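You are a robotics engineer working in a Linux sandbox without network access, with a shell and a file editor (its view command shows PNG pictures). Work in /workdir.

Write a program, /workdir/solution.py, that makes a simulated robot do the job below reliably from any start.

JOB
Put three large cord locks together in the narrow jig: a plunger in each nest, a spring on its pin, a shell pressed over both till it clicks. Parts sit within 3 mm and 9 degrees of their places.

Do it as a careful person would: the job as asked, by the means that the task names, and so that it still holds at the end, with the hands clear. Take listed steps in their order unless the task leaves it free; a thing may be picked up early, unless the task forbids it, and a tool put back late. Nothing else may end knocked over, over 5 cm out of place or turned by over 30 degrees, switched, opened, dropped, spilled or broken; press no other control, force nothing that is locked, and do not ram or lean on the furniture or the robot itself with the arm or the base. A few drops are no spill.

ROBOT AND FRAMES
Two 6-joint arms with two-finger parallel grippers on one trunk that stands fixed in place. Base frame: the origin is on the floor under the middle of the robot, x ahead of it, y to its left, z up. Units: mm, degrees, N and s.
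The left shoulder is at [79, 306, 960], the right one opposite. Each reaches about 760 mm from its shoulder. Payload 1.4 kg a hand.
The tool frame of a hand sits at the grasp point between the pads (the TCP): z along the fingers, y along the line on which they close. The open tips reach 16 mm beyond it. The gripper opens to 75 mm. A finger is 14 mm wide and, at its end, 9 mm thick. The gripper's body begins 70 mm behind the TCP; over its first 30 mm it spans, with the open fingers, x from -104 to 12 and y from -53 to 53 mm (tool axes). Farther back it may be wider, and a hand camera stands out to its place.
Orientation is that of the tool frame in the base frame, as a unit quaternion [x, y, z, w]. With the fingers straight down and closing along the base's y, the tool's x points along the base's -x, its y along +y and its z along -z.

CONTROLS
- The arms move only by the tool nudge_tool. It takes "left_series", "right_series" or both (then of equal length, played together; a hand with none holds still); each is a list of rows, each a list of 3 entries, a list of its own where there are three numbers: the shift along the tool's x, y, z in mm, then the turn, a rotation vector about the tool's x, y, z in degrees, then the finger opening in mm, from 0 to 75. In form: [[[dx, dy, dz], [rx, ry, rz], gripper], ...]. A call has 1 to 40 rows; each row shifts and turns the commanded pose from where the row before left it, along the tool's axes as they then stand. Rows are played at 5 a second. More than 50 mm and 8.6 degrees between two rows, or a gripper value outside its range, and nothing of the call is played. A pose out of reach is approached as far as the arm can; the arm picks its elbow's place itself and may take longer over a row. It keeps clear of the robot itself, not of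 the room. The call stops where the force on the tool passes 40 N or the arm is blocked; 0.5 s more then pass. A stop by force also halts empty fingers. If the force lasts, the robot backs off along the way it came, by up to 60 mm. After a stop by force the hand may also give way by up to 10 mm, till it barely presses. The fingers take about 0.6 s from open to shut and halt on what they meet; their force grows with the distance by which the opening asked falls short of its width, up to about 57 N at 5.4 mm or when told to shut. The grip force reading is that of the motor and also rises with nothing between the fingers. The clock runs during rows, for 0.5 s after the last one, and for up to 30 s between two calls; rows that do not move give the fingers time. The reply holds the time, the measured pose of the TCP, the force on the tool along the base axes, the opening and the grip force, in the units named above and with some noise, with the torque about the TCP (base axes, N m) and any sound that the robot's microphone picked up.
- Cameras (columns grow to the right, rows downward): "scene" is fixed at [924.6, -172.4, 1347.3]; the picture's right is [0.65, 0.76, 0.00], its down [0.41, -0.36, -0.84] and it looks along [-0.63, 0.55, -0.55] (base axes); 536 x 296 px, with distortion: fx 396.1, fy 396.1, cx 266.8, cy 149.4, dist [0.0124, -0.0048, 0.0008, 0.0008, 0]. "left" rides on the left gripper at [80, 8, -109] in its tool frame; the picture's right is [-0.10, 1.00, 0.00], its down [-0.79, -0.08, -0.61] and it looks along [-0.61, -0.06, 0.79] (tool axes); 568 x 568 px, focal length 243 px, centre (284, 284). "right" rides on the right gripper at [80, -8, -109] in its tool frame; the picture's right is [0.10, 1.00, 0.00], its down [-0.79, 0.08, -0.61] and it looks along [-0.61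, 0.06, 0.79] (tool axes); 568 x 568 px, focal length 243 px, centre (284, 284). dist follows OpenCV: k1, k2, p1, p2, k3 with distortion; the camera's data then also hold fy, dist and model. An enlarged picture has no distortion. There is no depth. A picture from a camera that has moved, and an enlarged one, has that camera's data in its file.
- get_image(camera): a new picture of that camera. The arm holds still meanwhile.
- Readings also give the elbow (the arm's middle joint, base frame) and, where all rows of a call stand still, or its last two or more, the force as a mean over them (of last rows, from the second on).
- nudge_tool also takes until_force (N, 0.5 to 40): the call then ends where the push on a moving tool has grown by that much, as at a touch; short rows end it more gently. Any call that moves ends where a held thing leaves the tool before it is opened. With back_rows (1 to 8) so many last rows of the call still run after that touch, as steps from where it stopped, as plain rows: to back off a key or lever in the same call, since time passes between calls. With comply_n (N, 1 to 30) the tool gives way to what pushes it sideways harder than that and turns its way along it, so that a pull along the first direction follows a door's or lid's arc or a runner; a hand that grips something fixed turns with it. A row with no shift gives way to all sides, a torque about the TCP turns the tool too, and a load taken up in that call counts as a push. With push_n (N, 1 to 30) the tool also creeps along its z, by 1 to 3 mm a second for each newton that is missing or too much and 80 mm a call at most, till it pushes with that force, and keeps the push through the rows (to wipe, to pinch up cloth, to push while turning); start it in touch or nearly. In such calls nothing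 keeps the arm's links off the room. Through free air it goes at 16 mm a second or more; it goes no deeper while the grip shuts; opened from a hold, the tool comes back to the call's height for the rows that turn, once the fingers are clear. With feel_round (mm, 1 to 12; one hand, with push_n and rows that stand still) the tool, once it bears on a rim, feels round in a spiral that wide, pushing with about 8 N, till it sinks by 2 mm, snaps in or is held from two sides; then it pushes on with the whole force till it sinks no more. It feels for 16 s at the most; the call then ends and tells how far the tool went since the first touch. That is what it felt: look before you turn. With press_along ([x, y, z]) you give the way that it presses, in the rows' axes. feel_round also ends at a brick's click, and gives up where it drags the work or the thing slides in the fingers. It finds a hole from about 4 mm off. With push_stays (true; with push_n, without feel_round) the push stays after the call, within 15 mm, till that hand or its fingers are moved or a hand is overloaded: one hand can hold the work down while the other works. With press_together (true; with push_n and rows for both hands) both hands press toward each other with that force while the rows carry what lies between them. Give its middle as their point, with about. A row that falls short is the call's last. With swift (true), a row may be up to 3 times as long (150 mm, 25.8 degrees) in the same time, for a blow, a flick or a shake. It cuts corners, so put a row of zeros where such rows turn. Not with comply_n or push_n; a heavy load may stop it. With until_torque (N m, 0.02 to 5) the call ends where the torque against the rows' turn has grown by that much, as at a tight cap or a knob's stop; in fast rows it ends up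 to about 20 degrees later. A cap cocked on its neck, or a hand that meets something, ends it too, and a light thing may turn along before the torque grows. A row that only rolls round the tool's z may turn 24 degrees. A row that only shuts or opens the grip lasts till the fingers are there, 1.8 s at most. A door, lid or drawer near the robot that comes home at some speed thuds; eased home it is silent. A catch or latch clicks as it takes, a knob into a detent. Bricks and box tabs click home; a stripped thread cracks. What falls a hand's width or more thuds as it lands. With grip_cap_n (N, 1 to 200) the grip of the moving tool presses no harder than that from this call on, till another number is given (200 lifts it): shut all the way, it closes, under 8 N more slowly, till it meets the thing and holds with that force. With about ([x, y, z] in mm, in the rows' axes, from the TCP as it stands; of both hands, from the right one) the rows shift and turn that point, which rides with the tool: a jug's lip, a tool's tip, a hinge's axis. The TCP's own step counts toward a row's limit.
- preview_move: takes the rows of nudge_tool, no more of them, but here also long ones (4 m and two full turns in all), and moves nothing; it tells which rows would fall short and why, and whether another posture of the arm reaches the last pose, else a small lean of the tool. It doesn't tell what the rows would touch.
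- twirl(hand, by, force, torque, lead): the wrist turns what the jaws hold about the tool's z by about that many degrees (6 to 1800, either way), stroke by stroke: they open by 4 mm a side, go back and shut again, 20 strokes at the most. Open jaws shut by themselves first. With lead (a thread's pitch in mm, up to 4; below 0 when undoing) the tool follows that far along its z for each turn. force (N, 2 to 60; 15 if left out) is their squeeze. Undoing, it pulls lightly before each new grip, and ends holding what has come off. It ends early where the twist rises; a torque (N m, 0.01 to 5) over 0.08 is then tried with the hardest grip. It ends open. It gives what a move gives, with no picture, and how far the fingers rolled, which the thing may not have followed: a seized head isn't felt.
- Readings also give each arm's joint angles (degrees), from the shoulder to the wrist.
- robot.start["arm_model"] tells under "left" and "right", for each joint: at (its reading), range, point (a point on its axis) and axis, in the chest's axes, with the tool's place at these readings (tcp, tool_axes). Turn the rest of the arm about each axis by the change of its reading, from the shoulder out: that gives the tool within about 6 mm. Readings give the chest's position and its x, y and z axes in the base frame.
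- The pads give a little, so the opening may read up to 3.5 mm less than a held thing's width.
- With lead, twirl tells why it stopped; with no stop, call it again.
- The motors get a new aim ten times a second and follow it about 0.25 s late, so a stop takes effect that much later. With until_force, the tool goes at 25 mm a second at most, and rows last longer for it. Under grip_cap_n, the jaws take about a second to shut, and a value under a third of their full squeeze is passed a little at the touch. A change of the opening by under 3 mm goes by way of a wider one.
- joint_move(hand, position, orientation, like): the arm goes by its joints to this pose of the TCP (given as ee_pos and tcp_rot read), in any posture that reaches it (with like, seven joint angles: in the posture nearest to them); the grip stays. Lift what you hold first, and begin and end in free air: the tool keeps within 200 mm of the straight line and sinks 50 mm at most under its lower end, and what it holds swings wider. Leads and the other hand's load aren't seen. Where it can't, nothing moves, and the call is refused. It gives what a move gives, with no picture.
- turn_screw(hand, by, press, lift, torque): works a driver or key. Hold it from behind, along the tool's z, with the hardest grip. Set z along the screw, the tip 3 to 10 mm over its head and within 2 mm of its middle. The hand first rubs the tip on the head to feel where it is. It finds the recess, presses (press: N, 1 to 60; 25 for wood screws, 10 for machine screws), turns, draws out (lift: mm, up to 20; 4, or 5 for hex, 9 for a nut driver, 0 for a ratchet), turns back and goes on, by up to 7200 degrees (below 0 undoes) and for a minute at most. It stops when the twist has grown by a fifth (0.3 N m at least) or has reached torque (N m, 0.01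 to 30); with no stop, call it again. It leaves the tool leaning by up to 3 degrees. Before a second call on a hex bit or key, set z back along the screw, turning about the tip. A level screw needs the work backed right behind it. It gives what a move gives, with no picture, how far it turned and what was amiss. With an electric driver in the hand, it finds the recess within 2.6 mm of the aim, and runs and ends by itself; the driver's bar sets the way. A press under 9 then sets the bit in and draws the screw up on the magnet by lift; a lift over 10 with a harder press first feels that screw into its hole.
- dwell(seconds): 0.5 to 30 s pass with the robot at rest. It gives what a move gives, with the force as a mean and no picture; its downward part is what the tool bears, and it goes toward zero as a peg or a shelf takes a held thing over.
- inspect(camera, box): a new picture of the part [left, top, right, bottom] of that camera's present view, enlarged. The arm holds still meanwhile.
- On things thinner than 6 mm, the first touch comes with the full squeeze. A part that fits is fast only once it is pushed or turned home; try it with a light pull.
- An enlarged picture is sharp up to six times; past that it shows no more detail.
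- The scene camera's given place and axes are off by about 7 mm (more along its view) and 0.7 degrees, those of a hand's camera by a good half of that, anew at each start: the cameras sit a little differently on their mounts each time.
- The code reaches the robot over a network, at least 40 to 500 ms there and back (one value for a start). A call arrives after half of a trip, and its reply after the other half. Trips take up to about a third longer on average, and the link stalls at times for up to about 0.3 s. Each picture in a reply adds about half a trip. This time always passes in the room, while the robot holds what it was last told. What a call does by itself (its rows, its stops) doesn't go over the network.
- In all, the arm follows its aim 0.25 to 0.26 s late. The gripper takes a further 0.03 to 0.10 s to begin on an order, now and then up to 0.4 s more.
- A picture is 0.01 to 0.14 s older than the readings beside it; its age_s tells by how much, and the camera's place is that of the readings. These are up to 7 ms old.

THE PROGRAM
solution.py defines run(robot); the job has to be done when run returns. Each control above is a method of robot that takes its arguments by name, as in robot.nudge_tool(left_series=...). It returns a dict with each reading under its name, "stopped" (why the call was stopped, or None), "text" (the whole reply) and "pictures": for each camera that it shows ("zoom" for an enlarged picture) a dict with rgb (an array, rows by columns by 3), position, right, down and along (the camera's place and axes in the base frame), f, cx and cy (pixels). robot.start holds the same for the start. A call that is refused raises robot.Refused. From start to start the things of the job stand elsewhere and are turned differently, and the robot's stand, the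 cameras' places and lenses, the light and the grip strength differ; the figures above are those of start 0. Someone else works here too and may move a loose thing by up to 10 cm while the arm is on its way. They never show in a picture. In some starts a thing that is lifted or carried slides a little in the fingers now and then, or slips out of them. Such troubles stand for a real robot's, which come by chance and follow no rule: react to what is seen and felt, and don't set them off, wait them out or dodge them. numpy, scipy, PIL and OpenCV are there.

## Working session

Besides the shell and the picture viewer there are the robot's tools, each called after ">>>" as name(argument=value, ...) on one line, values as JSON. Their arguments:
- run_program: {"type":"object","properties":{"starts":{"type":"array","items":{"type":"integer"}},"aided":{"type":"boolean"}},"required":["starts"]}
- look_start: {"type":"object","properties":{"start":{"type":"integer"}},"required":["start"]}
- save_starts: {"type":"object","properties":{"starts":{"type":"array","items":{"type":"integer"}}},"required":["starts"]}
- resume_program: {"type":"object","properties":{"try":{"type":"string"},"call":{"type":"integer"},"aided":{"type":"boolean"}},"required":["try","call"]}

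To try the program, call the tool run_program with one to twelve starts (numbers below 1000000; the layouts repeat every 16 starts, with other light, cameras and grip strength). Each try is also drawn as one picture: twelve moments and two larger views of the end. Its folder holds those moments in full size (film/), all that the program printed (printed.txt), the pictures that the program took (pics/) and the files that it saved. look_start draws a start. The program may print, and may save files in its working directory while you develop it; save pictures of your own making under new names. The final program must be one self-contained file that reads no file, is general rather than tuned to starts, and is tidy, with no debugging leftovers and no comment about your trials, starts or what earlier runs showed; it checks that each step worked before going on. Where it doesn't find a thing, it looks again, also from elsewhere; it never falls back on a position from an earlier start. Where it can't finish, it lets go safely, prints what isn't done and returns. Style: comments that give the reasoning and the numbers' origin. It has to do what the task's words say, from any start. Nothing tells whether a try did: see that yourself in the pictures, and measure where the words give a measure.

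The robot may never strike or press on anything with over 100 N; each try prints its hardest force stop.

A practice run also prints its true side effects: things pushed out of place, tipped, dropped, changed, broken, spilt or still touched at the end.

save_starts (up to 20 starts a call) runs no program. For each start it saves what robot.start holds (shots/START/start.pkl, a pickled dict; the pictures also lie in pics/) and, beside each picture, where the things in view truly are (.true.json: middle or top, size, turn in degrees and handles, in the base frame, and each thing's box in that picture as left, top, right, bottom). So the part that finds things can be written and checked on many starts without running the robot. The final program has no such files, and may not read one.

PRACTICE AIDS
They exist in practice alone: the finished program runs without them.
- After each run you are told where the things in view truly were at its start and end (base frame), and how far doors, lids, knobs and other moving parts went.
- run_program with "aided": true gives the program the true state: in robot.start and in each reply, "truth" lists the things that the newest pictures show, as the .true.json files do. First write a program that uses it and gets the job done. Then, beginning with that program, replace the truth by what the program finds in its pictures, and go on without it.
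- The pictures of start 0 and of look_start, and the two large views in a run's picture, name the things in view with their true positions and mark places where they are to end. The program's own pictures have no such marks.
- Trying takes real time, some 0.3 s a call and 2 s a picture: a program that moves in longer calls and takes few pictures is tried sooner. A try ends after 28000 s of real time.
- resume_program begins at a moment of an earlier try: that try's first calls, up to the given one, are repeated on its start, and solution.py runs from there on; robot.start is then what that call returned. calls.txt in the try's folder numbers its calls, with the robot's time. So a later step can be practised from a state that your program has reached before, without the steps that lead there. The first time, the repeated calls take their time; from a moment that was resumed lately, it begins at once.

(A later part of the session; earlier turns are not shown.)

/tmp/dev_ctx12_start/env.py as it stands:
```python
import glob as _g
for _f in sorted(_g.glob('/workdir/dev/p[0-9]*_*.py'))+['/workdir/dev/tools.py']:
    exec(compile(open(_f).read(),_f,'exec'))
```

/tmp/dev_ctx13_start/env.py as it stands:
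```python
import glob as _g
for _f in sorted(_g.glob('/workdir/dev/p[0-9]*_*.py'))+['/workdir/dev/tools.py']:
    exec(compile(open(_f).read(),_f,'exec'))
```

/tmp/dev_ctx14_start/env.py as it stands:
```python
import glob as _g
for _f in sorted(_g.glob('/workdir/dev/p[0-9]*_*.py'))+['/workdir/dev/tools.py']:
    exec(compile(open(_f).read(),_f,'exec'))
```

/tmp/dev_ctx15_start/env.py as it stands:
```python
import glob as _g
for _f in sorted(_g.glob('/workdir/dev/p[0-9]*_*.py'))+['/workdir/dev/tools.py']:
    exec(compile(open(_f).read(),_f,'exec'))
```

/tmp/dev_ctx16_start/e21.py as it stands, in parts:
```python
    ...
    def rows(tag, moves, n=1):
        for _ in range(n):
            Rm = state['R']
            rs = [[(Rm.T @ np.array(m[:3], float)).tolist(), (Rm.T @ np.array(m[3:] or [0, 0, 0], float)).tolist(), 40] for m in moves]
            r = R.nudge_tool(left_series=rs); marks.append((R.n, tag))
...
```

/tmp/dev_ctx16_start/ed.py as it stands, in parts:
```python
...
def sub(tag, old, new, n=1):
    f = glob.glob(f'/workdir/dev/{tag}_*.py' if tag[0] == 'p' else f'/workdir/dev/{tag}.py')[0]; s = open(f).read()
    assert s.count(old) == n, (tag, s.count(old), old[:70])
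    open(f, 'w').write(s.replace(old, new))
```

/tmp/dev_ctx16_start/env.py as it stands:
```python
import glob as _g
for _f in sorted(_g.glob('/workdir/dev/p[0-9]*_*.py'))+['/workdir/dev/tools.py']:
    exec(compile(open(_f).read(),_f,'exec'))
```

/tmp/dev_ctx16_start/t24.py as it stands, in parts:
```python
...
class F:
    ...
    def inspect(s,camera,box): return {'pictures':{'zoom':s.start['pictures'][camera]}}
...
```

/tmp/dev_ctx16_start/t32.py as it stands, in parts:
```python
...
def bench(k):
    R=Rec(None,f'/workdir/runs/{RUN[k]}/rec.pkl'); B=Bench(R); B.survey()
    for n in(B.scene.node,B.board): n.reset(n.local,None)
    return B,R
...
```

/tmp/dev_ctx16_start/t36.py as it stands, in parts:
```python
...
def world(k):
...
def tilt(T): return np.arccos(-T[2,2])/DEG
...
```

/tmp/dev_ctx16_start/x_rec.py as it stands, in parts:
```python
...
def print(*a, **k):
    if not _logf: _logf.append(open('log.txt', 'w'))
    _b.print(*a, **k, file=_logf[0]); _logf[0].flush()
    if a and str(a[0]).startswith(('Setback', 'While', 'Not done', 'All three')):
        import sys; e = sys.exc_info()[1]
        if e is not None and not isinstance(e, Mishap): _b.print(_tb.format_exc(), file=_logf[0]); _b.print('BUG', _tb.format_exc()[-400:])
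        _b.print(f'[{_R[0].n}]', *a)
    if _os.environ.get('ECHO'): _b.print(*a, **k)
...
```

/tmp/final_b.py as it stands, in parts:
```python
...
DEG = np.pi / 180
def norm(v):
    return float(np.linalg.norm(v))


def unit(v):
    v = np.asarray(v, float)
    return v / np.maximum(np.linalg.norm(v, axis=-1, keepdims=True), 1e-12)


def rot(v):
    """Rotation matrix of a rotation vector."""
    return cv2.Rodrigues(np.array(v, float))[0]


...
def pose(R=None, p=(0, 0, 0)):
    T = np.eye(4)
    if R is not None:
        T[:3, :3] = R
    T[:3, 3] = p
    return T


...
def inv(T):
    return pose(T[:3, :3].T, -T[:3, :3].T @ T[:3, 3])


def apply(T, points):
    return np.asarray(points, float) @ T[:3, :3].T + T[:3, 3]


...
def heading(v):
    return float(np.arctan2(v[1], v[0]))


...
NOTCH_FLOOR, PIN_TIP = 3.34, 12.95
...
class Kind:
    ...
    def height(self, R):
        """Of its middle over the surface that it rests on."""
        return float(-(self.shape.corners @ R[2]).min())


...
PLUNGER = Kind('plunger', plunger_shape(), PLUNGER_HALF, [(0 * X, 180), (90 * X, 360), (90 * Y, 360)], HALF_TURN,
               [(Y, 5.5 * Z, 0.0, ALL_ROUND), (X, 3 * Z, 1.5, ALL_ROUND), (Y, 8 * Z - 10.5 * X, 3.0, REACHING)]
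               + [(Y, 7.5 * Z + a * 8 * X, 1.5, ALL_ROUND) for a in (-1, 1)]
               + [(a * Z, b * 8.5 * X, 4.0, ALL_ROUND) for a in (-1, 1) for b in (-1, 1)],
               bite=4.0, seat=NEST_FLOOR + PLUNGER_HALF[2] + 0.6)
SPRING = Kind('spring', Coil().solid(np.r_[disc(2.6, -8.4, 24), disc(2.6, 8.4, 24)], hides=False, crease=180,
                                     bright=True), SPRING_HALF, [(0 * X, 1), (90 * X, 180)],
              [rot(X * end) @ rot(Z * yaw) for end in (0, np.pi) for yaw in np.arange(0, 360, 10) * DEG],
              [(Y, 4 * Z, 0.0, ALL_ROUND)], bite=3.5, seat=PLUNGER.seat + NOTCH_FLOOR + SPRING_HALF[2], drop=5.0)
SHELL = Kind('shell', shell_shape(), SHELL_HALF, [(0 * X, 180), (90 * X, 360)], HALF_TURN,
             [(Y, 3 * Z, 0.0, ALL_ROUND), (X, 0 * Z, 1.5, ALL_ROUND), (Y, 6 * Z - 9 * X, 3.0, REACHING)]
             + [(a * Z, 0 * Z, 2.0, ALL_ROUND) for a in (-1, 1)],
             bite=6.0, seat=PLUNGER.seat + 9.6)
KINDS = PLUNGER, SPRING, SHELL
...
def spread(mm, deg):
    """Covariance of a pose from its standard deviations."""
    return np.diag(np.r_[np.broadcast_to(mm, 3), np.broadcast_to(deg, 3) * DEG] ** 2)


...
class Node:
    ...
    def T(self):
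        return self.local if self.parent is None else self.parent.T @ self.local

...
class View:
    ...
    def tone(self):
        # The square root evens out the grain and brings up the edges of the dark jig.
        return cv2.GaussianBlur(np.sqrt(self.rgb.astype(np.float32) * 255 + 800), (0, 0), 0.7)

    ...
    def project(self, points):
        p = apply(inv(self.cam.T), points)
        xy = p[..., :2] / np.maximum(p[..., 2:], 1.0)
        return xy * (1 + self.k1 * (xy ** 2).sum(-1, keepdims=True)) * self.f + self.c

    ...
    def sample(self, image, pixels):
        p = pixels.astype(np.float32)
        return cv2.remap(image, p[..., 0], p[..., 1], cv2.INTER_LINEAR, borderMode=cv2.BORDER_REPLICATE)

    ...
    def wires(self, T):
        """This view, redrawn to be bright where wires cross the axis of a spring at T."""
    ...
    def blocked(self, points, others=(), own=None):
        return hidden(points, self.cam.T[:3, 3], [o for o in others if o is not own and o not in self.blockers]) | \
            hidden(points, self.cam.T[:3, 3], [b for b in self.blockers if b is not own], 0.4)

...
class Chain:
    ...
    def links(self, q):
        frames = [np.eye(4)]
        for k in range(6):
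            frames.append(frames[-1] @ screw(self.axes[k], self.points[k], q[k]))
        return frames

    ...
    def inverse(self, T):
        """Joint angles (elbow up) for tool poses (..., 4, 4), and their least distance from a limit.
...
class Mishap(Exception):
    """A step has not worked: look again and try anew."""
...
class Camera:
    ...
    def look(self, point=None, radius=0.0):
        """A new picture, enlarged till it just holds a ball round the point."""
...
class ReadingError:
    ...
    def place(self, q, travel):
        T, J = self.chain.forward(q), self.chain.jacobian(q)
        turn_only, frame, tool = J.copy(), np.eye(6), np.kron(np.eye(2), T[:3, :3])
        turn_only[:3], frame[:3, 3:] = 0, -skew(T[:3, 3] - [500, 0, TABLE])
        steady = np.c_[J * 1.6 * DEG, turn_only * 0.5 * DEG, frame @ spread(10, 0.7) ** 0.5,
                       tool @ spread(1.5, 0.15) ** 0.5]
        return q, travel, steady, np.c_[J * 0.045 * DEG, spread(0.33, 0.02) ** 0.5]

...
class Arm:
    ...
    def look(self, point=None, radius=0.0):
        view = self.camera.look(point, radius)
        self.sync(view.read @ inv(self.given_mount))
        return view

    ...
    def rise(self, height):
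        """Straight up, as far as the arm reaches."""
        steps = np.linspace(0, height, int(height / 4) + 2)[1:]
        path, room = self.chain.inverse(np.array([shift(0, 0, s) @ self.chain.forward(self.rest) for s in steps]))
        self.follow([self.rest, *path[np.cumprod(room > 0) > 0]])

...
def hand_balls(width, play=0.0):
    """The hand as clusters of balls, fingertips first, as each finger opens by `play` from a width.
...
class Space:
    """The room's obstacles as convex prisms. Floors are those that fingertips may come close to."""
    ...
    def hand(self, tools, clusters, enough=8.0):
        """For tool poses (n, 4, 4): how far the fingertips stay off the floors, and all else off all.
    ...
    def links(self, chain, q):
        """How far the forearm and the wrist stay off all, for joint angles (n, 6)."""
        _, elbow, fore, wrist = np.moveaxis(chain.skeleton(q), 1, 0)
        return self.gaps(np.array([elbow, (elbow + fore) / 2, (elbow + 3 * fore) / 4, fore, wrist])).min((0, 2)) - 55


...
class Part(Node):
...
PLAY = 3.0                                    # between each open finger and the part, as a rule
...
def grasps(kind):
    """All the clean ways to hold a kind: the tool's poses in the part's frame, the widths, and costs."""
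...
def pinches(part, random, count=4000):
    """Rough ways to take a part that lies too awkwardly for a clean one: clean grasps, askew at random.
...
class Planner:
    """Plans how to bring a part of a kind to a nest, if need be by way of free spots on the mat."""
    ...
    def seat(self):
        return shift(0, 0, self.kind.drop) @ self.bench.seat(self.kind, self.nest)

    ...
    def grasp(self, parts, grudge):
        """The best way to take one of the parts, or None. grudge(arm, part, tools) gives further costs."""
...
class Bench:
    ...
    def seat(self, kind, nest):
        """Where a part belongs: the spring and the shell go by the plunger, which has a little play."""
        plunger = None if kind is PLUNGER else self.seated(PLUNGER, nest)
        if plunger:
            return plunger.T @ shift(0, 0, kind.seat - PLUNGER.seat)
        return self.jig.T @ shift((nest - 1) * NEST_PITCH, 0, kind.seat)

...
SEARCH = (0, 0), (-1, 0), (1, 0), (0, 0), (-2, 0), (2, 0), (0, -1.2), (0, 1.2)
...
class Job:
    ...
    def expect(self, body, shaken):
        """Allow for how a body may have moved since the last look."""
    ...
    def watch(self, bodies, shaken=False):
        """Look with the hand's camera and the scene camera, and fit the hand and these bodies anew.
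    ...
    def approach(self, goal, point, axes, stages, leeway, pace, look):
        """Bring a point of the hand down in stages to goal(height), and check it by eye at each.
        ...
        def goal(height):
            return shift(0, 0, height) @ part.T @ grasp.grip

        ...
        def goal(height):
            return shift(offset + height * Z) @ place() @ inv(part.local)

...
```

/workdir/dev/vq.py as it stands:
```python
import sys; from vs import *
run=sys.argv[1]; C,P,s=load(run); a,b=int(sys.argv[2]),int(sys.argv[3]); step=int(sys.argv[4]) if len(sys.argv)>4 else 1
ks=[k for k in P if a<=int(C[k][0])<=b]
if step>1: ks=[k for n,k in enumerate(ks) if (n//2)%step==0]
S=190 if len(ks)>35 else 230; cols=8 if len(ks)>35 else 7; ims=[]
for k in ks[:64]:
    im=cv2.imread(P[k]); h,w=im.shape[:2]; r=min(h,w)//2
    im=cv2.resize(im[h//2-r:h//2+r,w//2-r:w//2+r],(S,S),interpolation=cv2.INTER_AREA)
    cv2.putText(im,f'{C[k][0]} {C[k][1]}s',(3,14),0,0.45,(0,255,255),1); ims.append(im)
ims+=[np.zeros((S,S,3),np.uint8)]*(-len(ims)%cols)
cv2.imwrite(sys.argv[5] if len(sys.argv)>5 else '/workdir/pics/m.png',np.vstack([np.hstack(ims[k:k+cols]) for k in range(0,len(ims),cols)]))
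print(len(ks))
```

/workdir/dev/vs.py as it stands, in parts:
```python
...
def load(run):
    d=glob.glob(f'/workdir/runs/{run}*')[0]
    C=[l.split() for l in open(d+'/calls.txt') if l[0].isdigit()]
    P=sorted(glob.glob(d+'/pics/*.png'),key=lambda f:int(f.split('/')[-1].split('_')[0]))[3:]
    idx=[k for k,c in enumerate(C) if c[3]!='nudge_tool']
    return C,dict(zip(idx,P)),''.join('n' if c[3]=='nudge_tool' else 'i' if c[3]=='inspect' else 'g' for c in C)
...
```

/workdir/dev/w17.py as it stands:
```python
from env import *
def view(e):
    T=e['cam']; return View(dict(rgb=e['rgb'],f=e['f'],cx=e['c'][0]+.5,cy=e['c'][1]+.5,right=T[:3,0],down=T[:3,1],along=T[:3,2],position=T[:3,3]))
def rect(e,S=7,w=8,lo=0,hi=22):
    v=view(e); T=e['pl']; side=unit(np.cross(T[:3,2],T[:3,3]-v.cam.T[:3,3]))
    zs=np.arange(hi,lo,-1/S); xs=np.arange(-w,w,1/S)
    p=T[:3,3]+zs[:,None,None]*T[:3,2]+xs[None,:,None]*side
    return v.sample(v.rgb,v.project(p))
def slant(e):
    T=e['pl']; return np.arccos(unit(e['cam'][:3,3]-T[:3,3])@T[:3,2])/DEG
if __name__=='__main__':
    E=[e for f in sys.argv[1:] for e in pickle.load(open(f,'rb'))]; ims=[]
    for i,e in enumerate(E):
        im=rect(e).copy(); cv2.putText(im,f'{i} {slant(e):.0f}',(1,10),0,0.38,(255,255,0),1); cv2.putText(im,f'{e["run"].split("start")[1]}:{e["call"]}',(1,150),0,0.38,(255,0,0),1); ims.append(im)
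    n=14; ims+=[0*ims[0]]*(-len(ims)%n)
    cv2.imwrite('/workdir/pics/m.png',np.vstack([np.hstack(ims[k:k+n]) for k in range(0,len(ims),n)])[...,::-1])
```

View /workdir/pics/m.png

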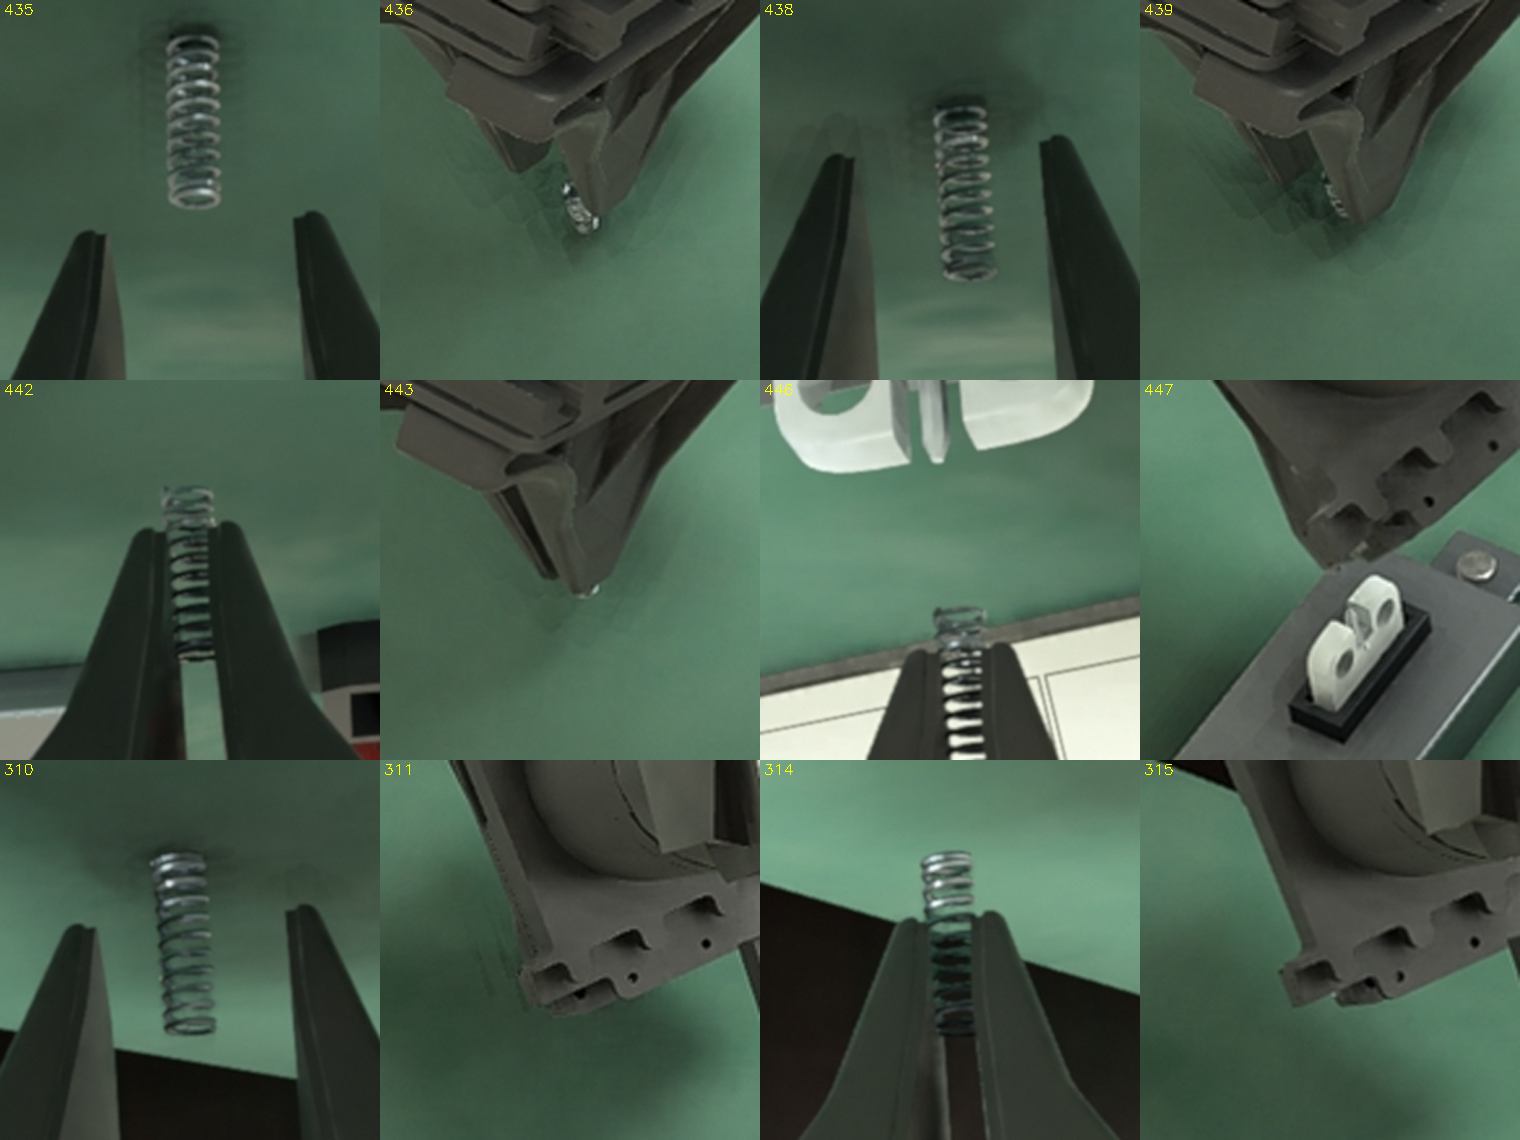

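```bash
cd /workdir/dev; cat > w18.py <<'E'
from w17 import *
E=[e for f in sys.argv[1:] for e in pickle.load(open(f,'rb'))]; rows=[]
for i,e in enumerate(E):
    if not e['r'][1] or slant(e)<25: continue
    v=view(e); pl=Part(PLUNGER,e['pl'],None); T=pl.T; to=unit(v.cam.T[:3,3]-T[:3,3])
    axis=apply(T,np.linspace(9,12,7)[:,None]*Z)
    vis=1-v.blocked(axis+1.8*to/norm(np.cross(to,Z)),[pl]).mean()
    W=v.wires(T).tone[...,0]
    on=v.sample(W,v.project(axis)[None])[0]
    up=v.sample(W,v.project(apply(T,np.linspace(14,20,7)[:,None]*Z))[None]).mean()
    az=np.arcsin(abs(unit(to*[1,1,0])@T[:3,1]))/DEG
    if vis>0.5 and up>35: rows.append((on.mean(),i,vis,up,az,on))
rows.sort(key=lambda r:r[0]); ims=[]
for m,i,vis,up,az,on in rows:
    e=E[i]; im=rect(e,9).copy(); cv2.putText(im,f'{m:.0f} v{vis:.1f} s{slant(e):.0f} a{az:.0f}',(1,12),0,0.42,(255,255,0),1); cv2.putText(im,f'{e["run"].split("start")[1]}:{e["call"]}',(1,192),0,0.45,(255,0,0),1); ims.append(im)
n=11; ims+=[0*ims[0]]*(-len(ims)%n)
cv2.imwrite('/workdir/pics/m.png',np.vstack([np.hstack(ims[k:k+n]) for k in range(0,len(ims),n)])[...,::-1]); print(len(rows))
E
tail -n1 /tmp/a.log; ls -la /tmp/rel_*; sleep 45;  ls -la /tmp/rel_*; OMP_NUM_THREADS=1 python w18.py /tmp/rel_*.pkl
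```

```text
042_start109 144
-rw-r--r-- 1 agent agent 18491885 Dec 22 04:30 /tmp/rel_b.pkl
-rw-r--r-- 1 agent agent 27577791 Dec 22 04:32 /tmp/rel_a.pkl
-rw-r--r-- 1 agent agent 18491885 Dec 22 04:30 /tmp/rel_b.pkl
138
```

View /workdir/pics/m.png

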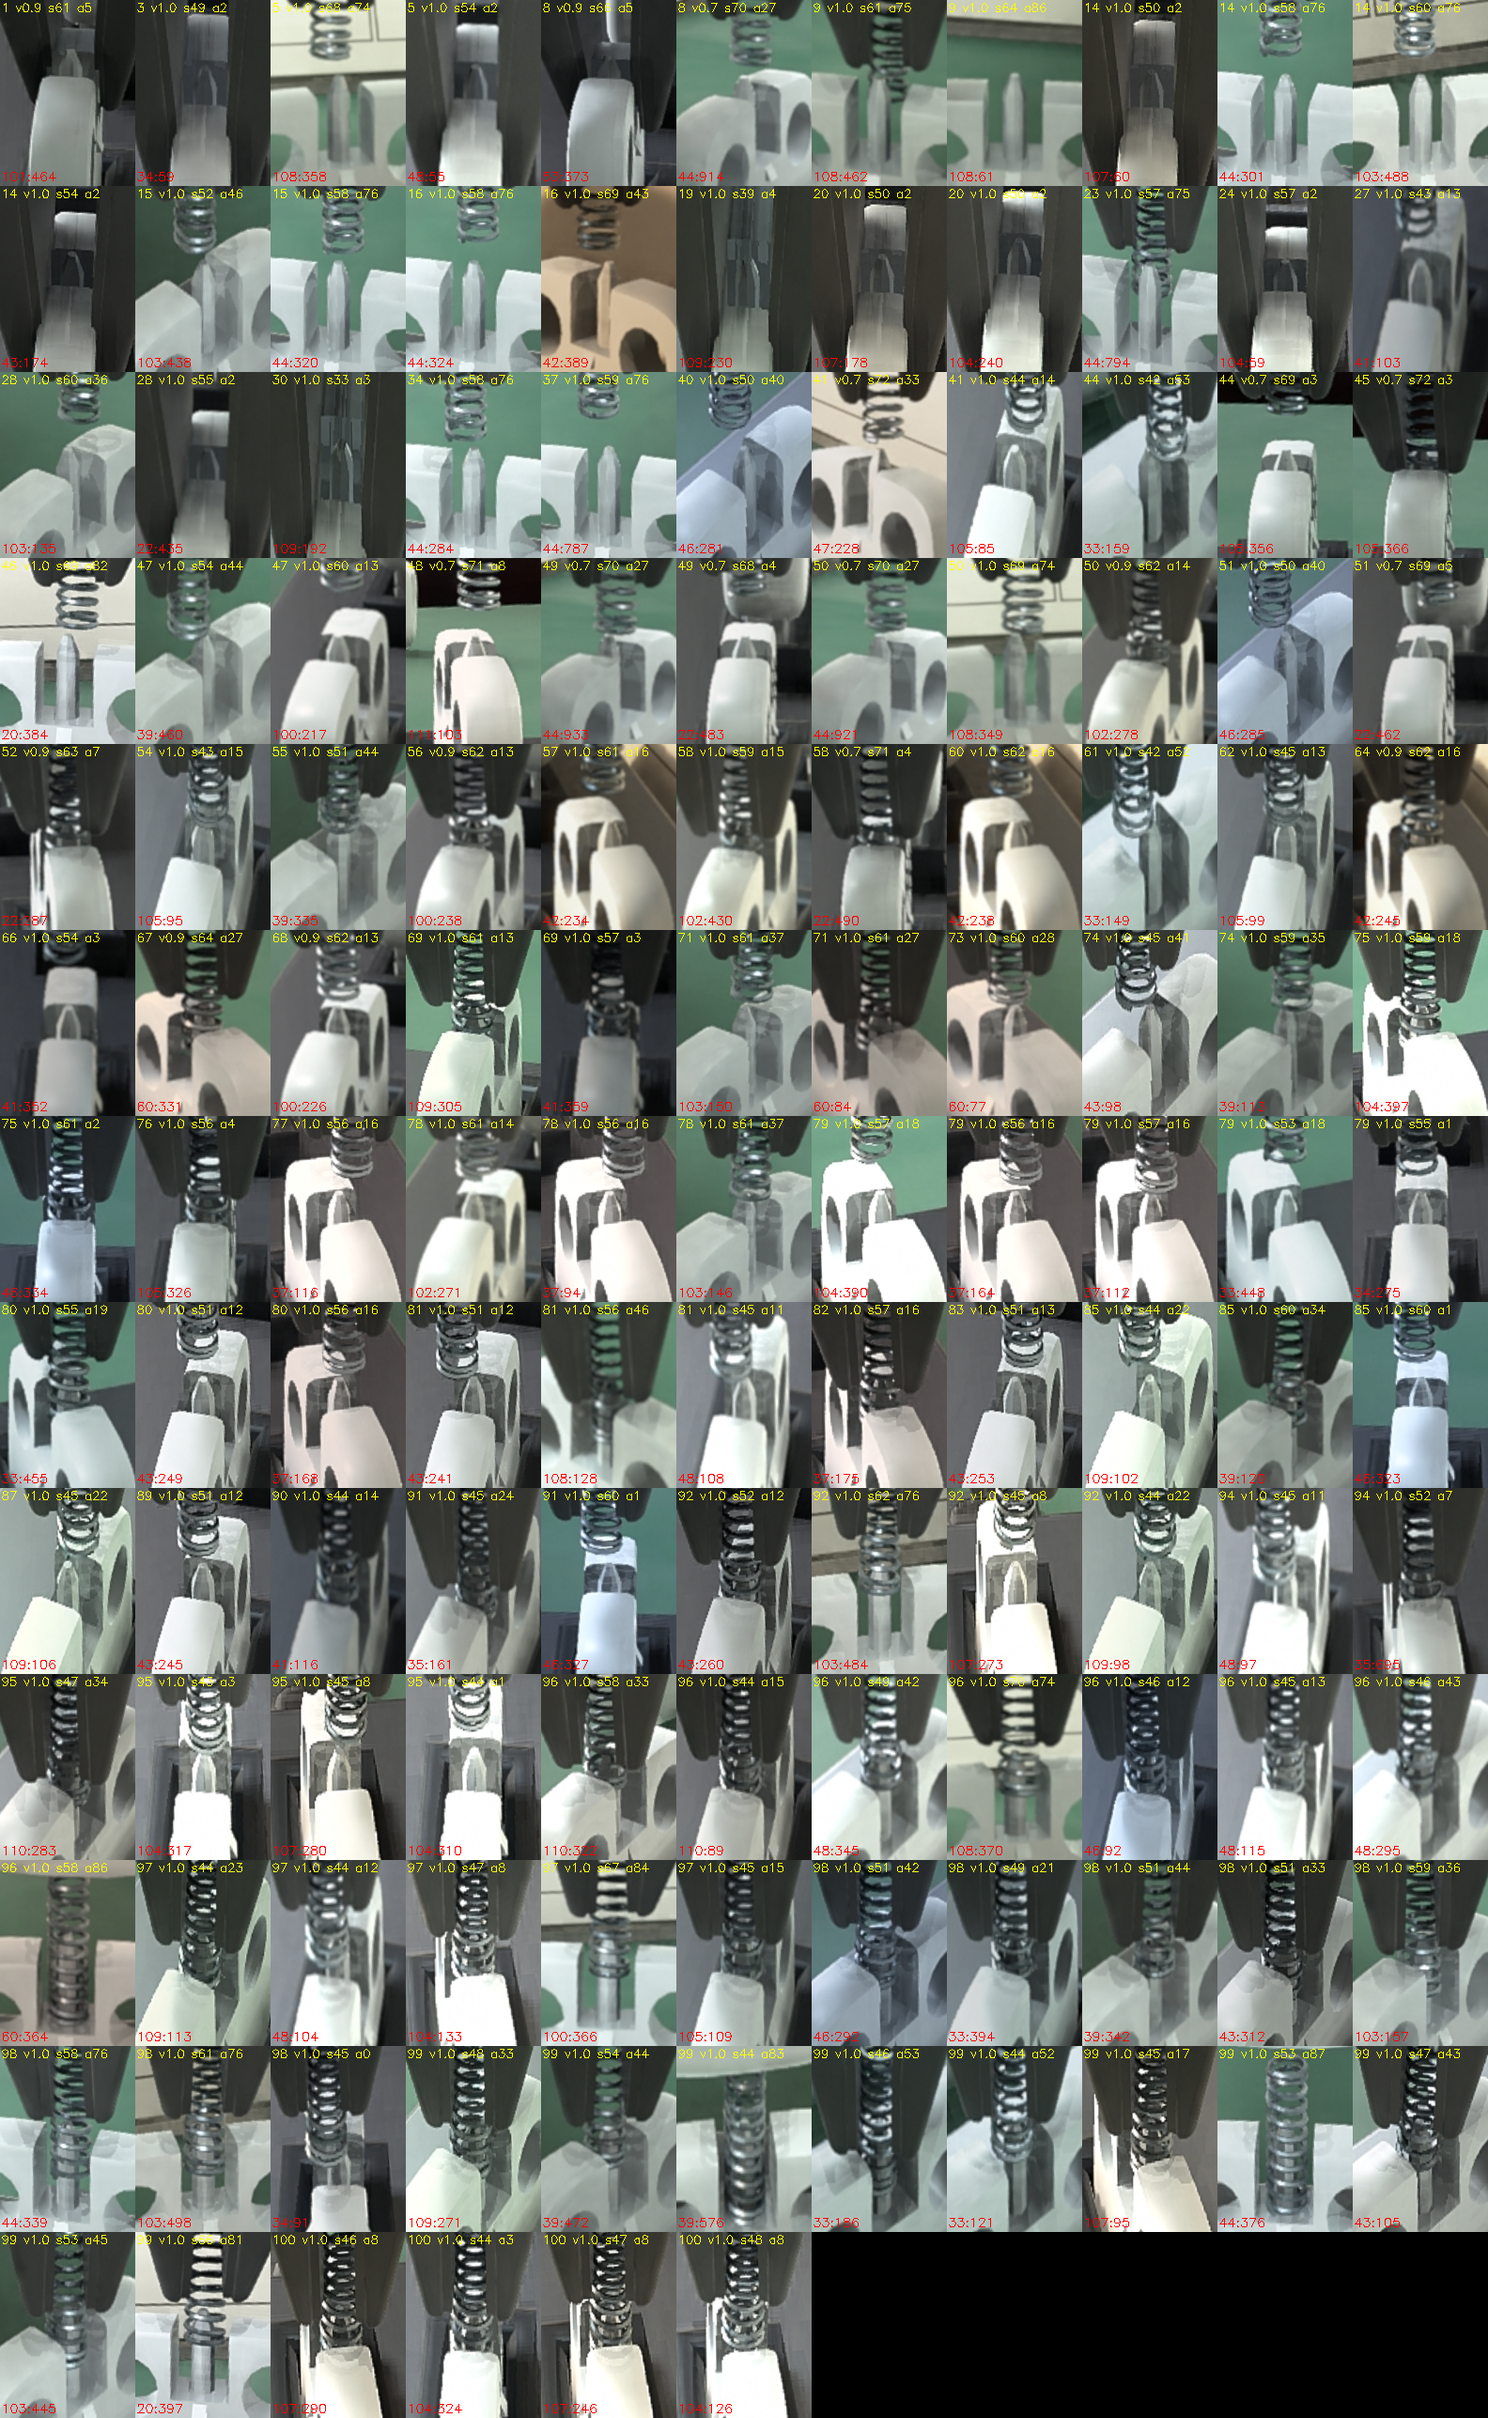

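```bash
cd /workdir/dev; cp -r /workdir/dev /tmp/dev_ctx17_start; cat ed.py; cat > /tmp/e1.py <<'E'
from ed import sub
sub('p8', '''def spring_shows(view, plunger, others):''', '''def pin_is_bare(view, plunger):
    """Whether no wires cross the upper part of a plunger's pin, as they would if a spring were round it.

    Only a view from across the plunger can tell: along it, the notch's edges look like wires.
    """
    toward = unit((view.cam.T[:3, 3] - plunger.T[:3, 3]) * [1, 1, 0])
    pixels = view.project(apply(plunger.T, np.linspace(PIN_TIP - 4, PIN_TIP - 1, 7)[:, None] * Z))
    wires = view.sample(view.wires(plunger.T).tone[..., 0], pixels[None]).mean() / 100
    return bool(abs(toward @ plunger.T[:3, 1]) > 0.5 and wires < 0.55)


def spring_shows(view, plunger, others):''')
sub('p92', '''        self.offers = 0                       # how often''', '''        self.view = None                      # the last picture from that hand at its work
        self.offers = 0                       # how often''')
sub('p92', '''        Returns the hand's view. `shaken` allows for a carry since the last look.
''', '''        `shaken` allows for a carry since the last look.
''')
sub('p92', '''        own, scene = views = arm.look(middle, 45), bench.scene.look(middle, 40)
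        for body in bodies:
            self.expect(body, shaken)''', '''        self.view = own = arm.look(middle, 45)
        views = own, bench.scene.look(middle, 40)
        for body in bodies:
            self.expect(body, shaken)''')
sub('p92', '''                raise Mishap(f'the {body.kind.name} is not where it should be')
        return own
''', '''                raise Mishap(f'the {body.kind.name} is not where it should be')
''')
sub('p92', '''            view = self.watch([part] * (part.kind''', '''            self.watch([part] * (part.kind''')
sub('p92', '''if spring_shows(view, below[0], bench''', '''if spring_shows(self.view, below[0], bench''')
sub('p92', '''        for along, across in SEARCH:
            # A hand that touches gives way outward by itself, so it is better to err inward.
            offset = along * way + across * np.cross(Z, way) - 0.5 * out
            foot = apply(inv(goal(0)), place()[:3, 3] + offset - part.kind.height(place()[:3, :3]) * Z)
            if self.approach(goal, foot, lambda: bench.jig.T[:3, :3], stages, leeway, 0.6, look):
                return
''', '''        # A hand that touches gives way outward by itself, so it is better to err inward.
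        centre, tries = -0.5 * out, iter(SEARCH)
        for _ in SEARCH:
            offset = centre + next(tries) @ np.array([way, np.cross(Z, way)])
            foot = apply(inv(goal(0)), place()[:3, 3] + offset - part.kind.height(place()[:3, :3]) * Z)
            if self.approach(goal, foot, lambda: bench.jig.T[:3, :3], stages, leeway, 0.6, look):
                if not (part.kind is SPRING and below and pin_is_bare(self.view, below[0])):
                    return
                # The spring has come down behind its pin, which takes an error of 2 to 4 mm.
                arm.rise(stages[0][0] - stages[-1][0])
                centre, tries = offset + 3 * unit((self.view.cam.T[:3, 3] - place()[:3, 3]) * [1, 1, 0]), iter(SEARCH)
''')
E
PYTHONPATH=. python /tmp/e1.py; grep -n "watch" x_exp.py x_rec.py | head; cat > w19.py <<'E'
from t36 import *
def tryit(k,kind,x,y,yaw,rest,others):
    job=world(k); B=job.bench; B.parts=[]
    for kd,n in others:
        p=Part(kd,B.seat(kd,n),None); p.nest=n; B.parts.append(p)
    p=Part(kind,B.jig.T@pose(rot(Z*yaw*DEG)@rest,[x,y,kind.height(rest)]),spread(1,1)); B.parts.append(p)
    t0=time.time(); P=Planner(B,kind,2); g=P.grasp([p],job.grudge)
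    print(k,kind.name,x,y,yaw,'base',p.T[:3,3].round(),'NONE' if g is None else f'{g.arm.hand} c{g.cost:.1f} tilt {tilt(p.T@g.grip):.0f} rough {g.rough} stroke {g.stroke}',f'[{time.time()-t0:.0f}s]',flush=True)
    return job,p,P
FULL=[(kd,n) for n in (0,1) for kd in KINDS]+[(PLUNGER,2)]
if __name__=='__main__':
    L=rot(X*np.pi/2)
    if sys.argv[1]=='a':
        for y,yaw in ((31,90),(36,90),(42,90),(38,0),(38,45),(38,135)): tryit(12,SPRING,60,y,yaw,L,FULL)
    else:
        job=world(11); J=job.bench.jig.T; print(apply(inv(J),[182,493,746]),heading(J[:3,0])/DEG, J[:3,3])
        for dy in (0,):
            tryit(11,SHELL,*apply(inv(J),[182,493,746])[:2].round(),round(-166-heading(J[:3,0])/DEG),L,FULL+[(SPRING,2)])
E
export OMP_NUM_THREADS=1; (timeout 200 python w19.py a & timeout 200 python w19.py b; wait)
```

```text
import glob
def sub(tag, old, new, n=1):
    f = glob.glob(f'/workdir/dev/{tag}_*.py' if tag[0] == 'p' else f'/workdir/dev/{tag}.py')[0]; s = open(f).read()
    assert s.count(old) == n, (tag, s.count(old), old[:70])
    open(f, 'w').write(s.replace(old, new))
[-280.   77.    6.] 0.0 [462. 416. 740.]
11 shell -280.0 77.0 -166 base [182. 493. 746.] NONE [22s]
12 spring 60 31 90 base [647.  28. 743.] NONE [28s]
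12 spring 60 36 90 base [652.  28. 743.] NONE [21s]
12 spring 60 42 90 base [658.  28. 743.] NONE [20s]
12 spring 60 38 0 base [654.  28. 743.] NONE [21s]
12 spring 60 38 45 base [654.  28. 743.] NONE [24s]
12 spring 60 38 135 base [654.  28. 743.] NONE [24s]
```

```bash
cd /workdir/dev; cat > w20.py <<'E'
from w19 import *
job=world(11); B=job.bench; B.parts=[]; L=rot(X*np.pi/2); kind=SHELL
for kd,n in FULL+[(SPRING,2)]:
    p=Part(kd,B.seat(kd,n),None); p.nest=n; B.parts.append(p)
p=Part(kind,B.jig.T@pose(rot(Z*-166*DEG)@L,[-280,77,kind.height(L)]),spread(1,1)); B.parts.append(p)
space=B.space(without=[p]); arm=B.arms[0]; print(arm.chain.points[0], len(space.planes))
def why(tools,widths,play=PLAY):
    ok=(np.abs(tools[:,2,1])<0.6)&(tools[:,2,2]<-0.3); print('all',len(tools),'upright',ok.sum())
    tools,widths=tools[ok],widths[ok]
    q,room=arm.chain.inverse(tools); t2=tools.copy(); t2[:,2,3]+=40; q2,room2=arm.chain.inverse(t2)
    ok=(np.minimum(room,room2)>3*DEG)&(np.minimum(q[:,2],q2[:,2])>30*DEG); print('reach',ok.sum())
    tools,widths,q=tools[ok],widths[ok],q[ok]
    res=[]
    for T,w,qq in zip(tools,widths,q):
        g=[Space([],[pl]).hand(T[None],hand_balls(w,play),30)[1,0] for pl in space.planes[-5:]]
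        fl=space.hand(T[None],hand_balls(w,play))[0,0]
        res.append((min(g),tilt(T),heading(T[:3,0])/DEG,w,fl,space.links(arm.chain,qq[None])[0],*g))
    res.sort(reverse=True); print('min tilt xhead width floor links | leaflet nextleaflet sideboard nextplace bar'); print(np.array(res[:14]).round(1))
keys,widths,plain=grasps(kind); tools=((p.T@kind.twins)[:,None]@keys).reshape(-1,4,4)
np.set_printoptions(suppress=True,linewidth=200)
why(tools,np.tile(widths,2))
tools,spans,clean,keys,plain=pinches(p,np.random.default_rng(0),1500); why(tools,spans,1.5)
E
OMP_NUM_THREADS=1 timeout 250 python w20.py; OMP_NUM_THREADS=1 python vq.py 042_start107 385 450
```

```text
[ 59.96 299.99 919.1 ] 31
all 1476 upright 534
reach 351
min tilt xhead width floor links | leaflet nextleaflet sideboard nextplace bar
[[ -12.8   21.   -76.    41.7    1.5    1.3   -0.   -12.    30.   -12.8  -10. ]
 [ -14.4   21.   -76.    41.7   -1.9    1.2   -0.1  -11.6   30.   -14.4  -11.8]
 [ -14.6   18.   -76.    41.7    1.5    0.4    0.2  -14.6   30.   -13.2   -4.8]
 [ -14.8   18.   -76.    41.7   -1.9    0.3    0.1  -14.1   30.   -14.8   -6.7]
 [ -15.    24.   -76.    41.7    1.5    8.9   -0.2  -11.1   30.   -12.4  -15. ]
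 [ -16.7   24.   -76.    41.7   -2.     8.7   -0.3  -10.7   30.   -14.   -16.7]
 [ -17.3   24.  -166.    28.1    1.5   13.9  -14.   -17.3   30.    -0.5  -14.3]
 [ -17.3   24.  -166.    28.1    1.5   13.9  -14.   -17.3   30.    -0.5  -14.3]
 [ -17.4   27.  -166.    28.1    1.5   12.    -8.1  -17.4   30.    -1.9  -15.5]
 [ -17.4   27.  -166.    28.1    1.5   12.    -8.1  -17.4   30.    -1.9  -15.5]
 [ -17.5   30.  -166.    28.1    1.5    9.7   -2.   -17.5   30.    -3.4  -16.7]
 [ -17.5   30.  -166.    28.1    1.5    9.7   -2.   -17.5   30.    -3.4  -16.7]
 [ -17.9   33.  -166.    28.1    1.5    6.8    3.5  -17.5   30.    -5.1  -17.9]
 [ -17.9   33.  -166.    28.1    1.5    6.8    3.5  -17.5   30.    -5.1  -17.9]]
all 1154 upright 1142
reach 666
min tilt xhead width floor links | leaflet nextleaflet sideboard nextplace bar
[[ -11.7   18.   123.8   42.    -1.9    5.9  -10.2   -1.6   30.    -4.2  -11.7]
 [ -11.9   18.   128.1   41.     2.5   12.5  -11.6   -2.8   30.    -0.6  -11.9]
 [ -14.5   21.   -66.7   42.     1.5    7.6   -3.9  -11.3   30.   -11.2  -14.5]
 [ -15.1   57.   -57.8   42.     3.2   19.8   -9.8    0.1   30.    -4.   -15.1]
 [ -15.1   63.   -57.2   42.    -1.6   23.5  -12.1   -4.7   30.    -6.9  -15.1]
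 [ -15.3   39.  -179.6   29.     4.3    2.4   15.9  -15.3   30.   -10.    -3.7]
 [ -15.5    3.   125.2   41.     1.5   12.4   -7.6  -11.9   30.    -5.7  -15.5]
 [ -15.5    3.   126.2   41.     2.6   12.2   -8.3  -11.4   30.    -6.   -15.5]
 [ -15.8   30.4  -27.1   35.    -2.5    7.5   -9.5  -14.3   30.   -11.5  -15.8]
 [ -15.8   39.   177.9   30.     4.     2.     5.   -15.8   30.    -6.3   -2. ]
 [ -16.2   21.  -174.3   29.     3.2   16.9  -16.2  -15.2   30.    -1.5   -8.4]
 [ -16.3   36.   124.1   42.    -9.4   27.6  -16.3   -4.5   30.    -3.4  -12. ]
 [ -16.4   13.8  111.9   42.    -5.5    7.6  -16.4   -3.9   30.    -4.6  -10.2]
 [ -16.7   24.   118.7   42.    -2.8    2.5   -8.    -3.7   30.    -7.5  -16.7]]
48
```

View /workdir/pics/m.png

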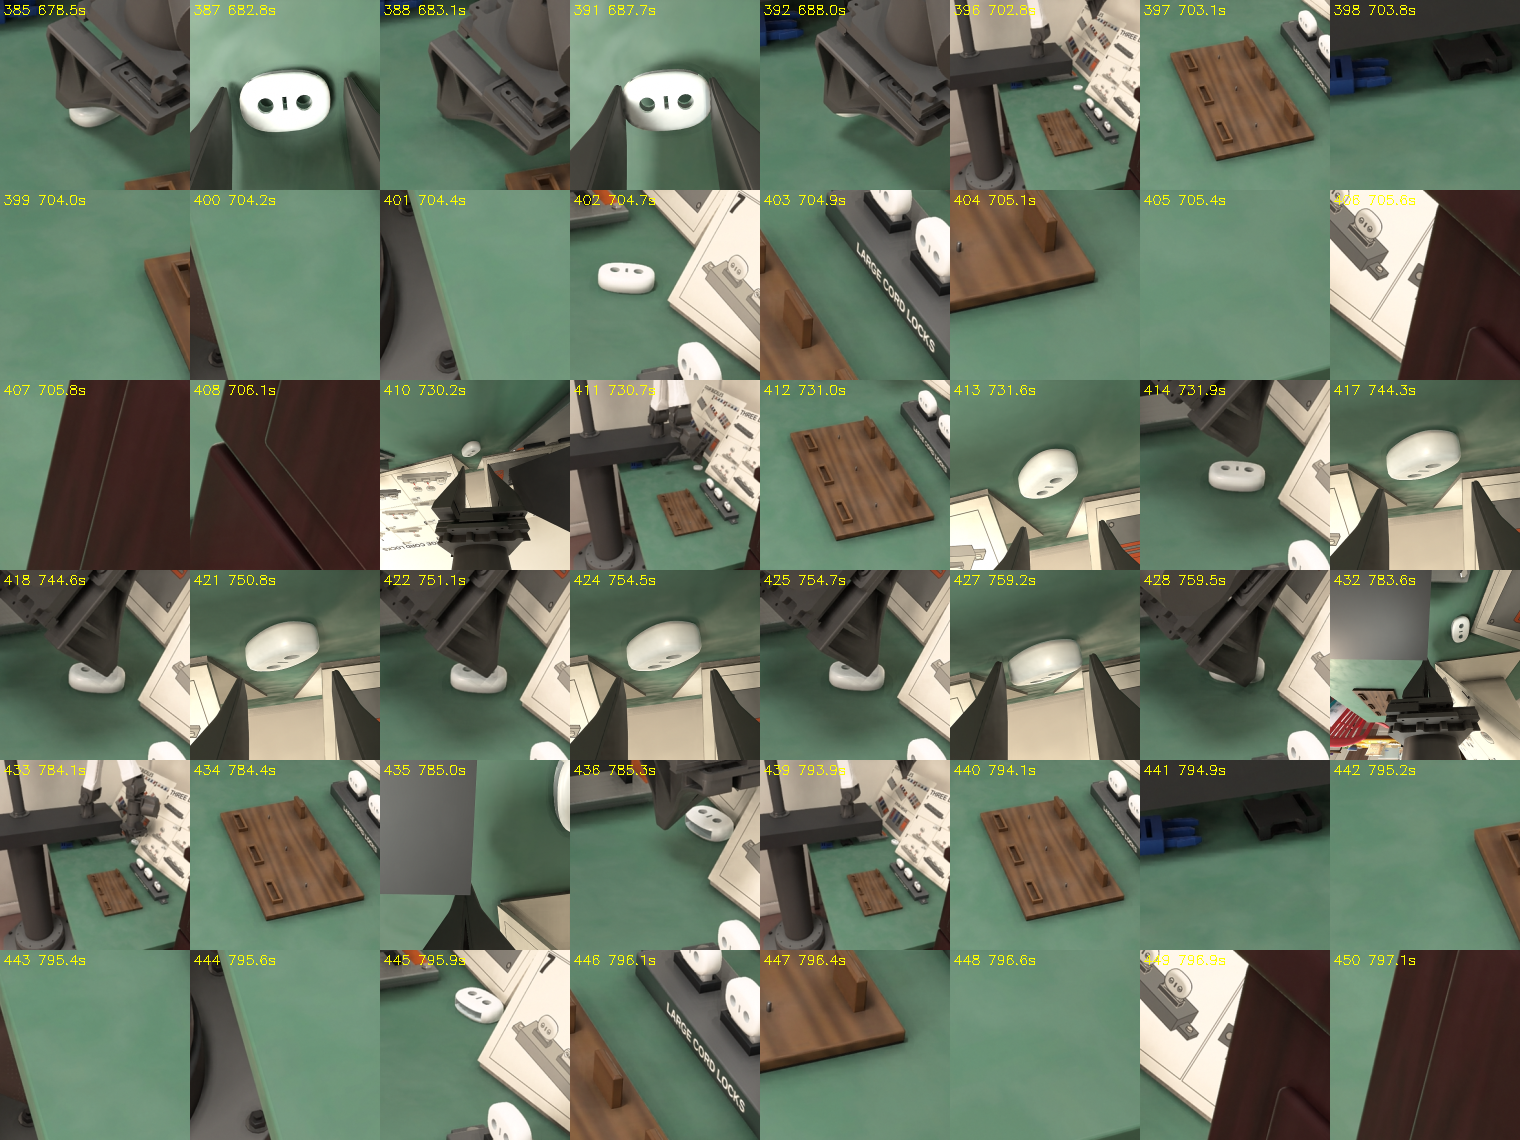

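```bash
cd /workdir; sed -n '426,434p' runs/042_start107/calls.txt; cat > solution.py <<'E'
import numpy as np, cv2
def run(robot):
    ims = []
    def show(tag, r):
        print(tag, r['time'], r['left_width'], r['left_grip_force'], r['stopped'], r['left_ft_force'])
        a = robot.inspect(camera='left', box=[184, 184, 384, 384])['pictures']['zoom']['rgb']
        ims.append(cv2.resize(a, (380, 380)))
    still = lambda w, n: [[[0, 0, 0], [0, 0, 0], w]] * n
    show('start', robot.start)
    for cap in (5, 12, 25, 200):
        show(cap, robot.nudge_tool(left_series=still(0, 4), grip_cap_n=cap))
    cv2.imwrite('cap.png', np.hstack(ims)[..., ::-1])
E
cd dev; cat > w21.py <<'E'
from w19 import *
import functools
L=rot(X*np.pi/2)
real=Bench.space
for less in (4,7,10):
    def space(s,*a,**k):
        sp=real(s,*a,**k); sp.planes[-5:,:,3]+=less; return sp
    Bench.space=space; print('less',less)
    tryit(11,SHELL,-280,77,-166,L,FULL+[(SPRING,2)])
E
OMP_NUM_THREADS=1 nohup python w21.py > /tmp/w21.log 2>&1 &
```

```text
426 759.1 s nudge_tool
427 759.2 s inspect
428 759.5 s inspect
429 761.6 s nudge_tool
430 765.8 s nudge_tool
431 783.4 s nudge_tool
432 783.6 s get_image
433 784.1 s get_image
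434 784.4 s inspect
```

>>> resume_program(try="042_start107", call=428)

```text
start 107: the program ran to its end; ended at 765 s after 9 calls; force stops 1, the hardest at 58 N; side effects: none; picture: runs/043_start107/film.png
truly, at the start (base frame, mm): large lock plunger middle [320.0, 206.0, 752.0], turned -35.0 degrees; large lock spring middle [284.0, 390.0, 748.0], turned 79.0 degrees; large lock plunger middle [426.0, 336.0, 761.0], turned -54.0 degrees; large lock spring middle [306.0, 361.0, 748.0], turned 144.0 degrees; large lock plunger middle [488.0, 168.0, 752.0], turned 149.0 degrees; large lock shell middle [607.0, 235.0, 746.0], turned 138.0 degrees; large lock shell middle [597.0, 388.0, 754.0], turned 69.0 degrees; large lock shell middle [325.0, 299.0, 754.0], turned 55.0 degrees; buckle prong half middle [115.0, 184.0, 746.0], turned -8.0 degrees; buckle socket half middle [113.0, 278.0, 746.0], turned 2.0 degrees; lock parts board middle [478.0, 273.0, 756.0], turned -1.0 degrees; leaflet middle [446.0, 591.0, 873.0], turned 11.0 degrees
truly, at the end (base frame, mm): large lock plunger middle [394.0, 415.0, 770.0], turned 0.0 degrees; large lock plunger middle [530.0, 415.0, 770.0], turned 0.0 degrees; large lock shell middle [403.0, 261.0, 759.0], turned 76.0 degrees; large lock shell middle [462.0, 415.0, 779.0], turned 0.0 degrees; large lock shell middle [394.0, 415.0, 779.0], turned 0.0 degrees; buckle socket half middle [113.0, 278.0, 746.0], turned 2.0 degrees; buckle prong half middle [115.0, 184.0, 746.0], turned -8.0 degrees; leaflet middle [446.0, 591.0, 873.0], turned 11.0 degrees; lock parts board middle [478.0, 273.0, 756.0], turned -1.0 degrees; leaflet middle [-25.0, 609.0, 873.0], turned 0.0 degrees
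truly, parts that move: first sideboard drawer slides from 0 (shut) to 300 (open) mm: 0 at the start, 0 to 0 on the way, 0 at the end; first sideboard door turns from 0 (shut) to 88 (open) degrees: 0 at the start, 0 to 0 on the way, 0 at the end
start 755.1 40.2 0.1 None [0.6, 0.1, -2.7]
5 759.1 0.1 0.0 None [-0.4, -0.8, 0.5]
12 760.8 0.1 0.1 None [-1.0, -1.3, 0.6]
25 762.5 0.1 0.1 None [-0.7, -0.3, 1.4]
200 764.2 0.1 0.0 None [0.0, -0.1, 0.0]
```

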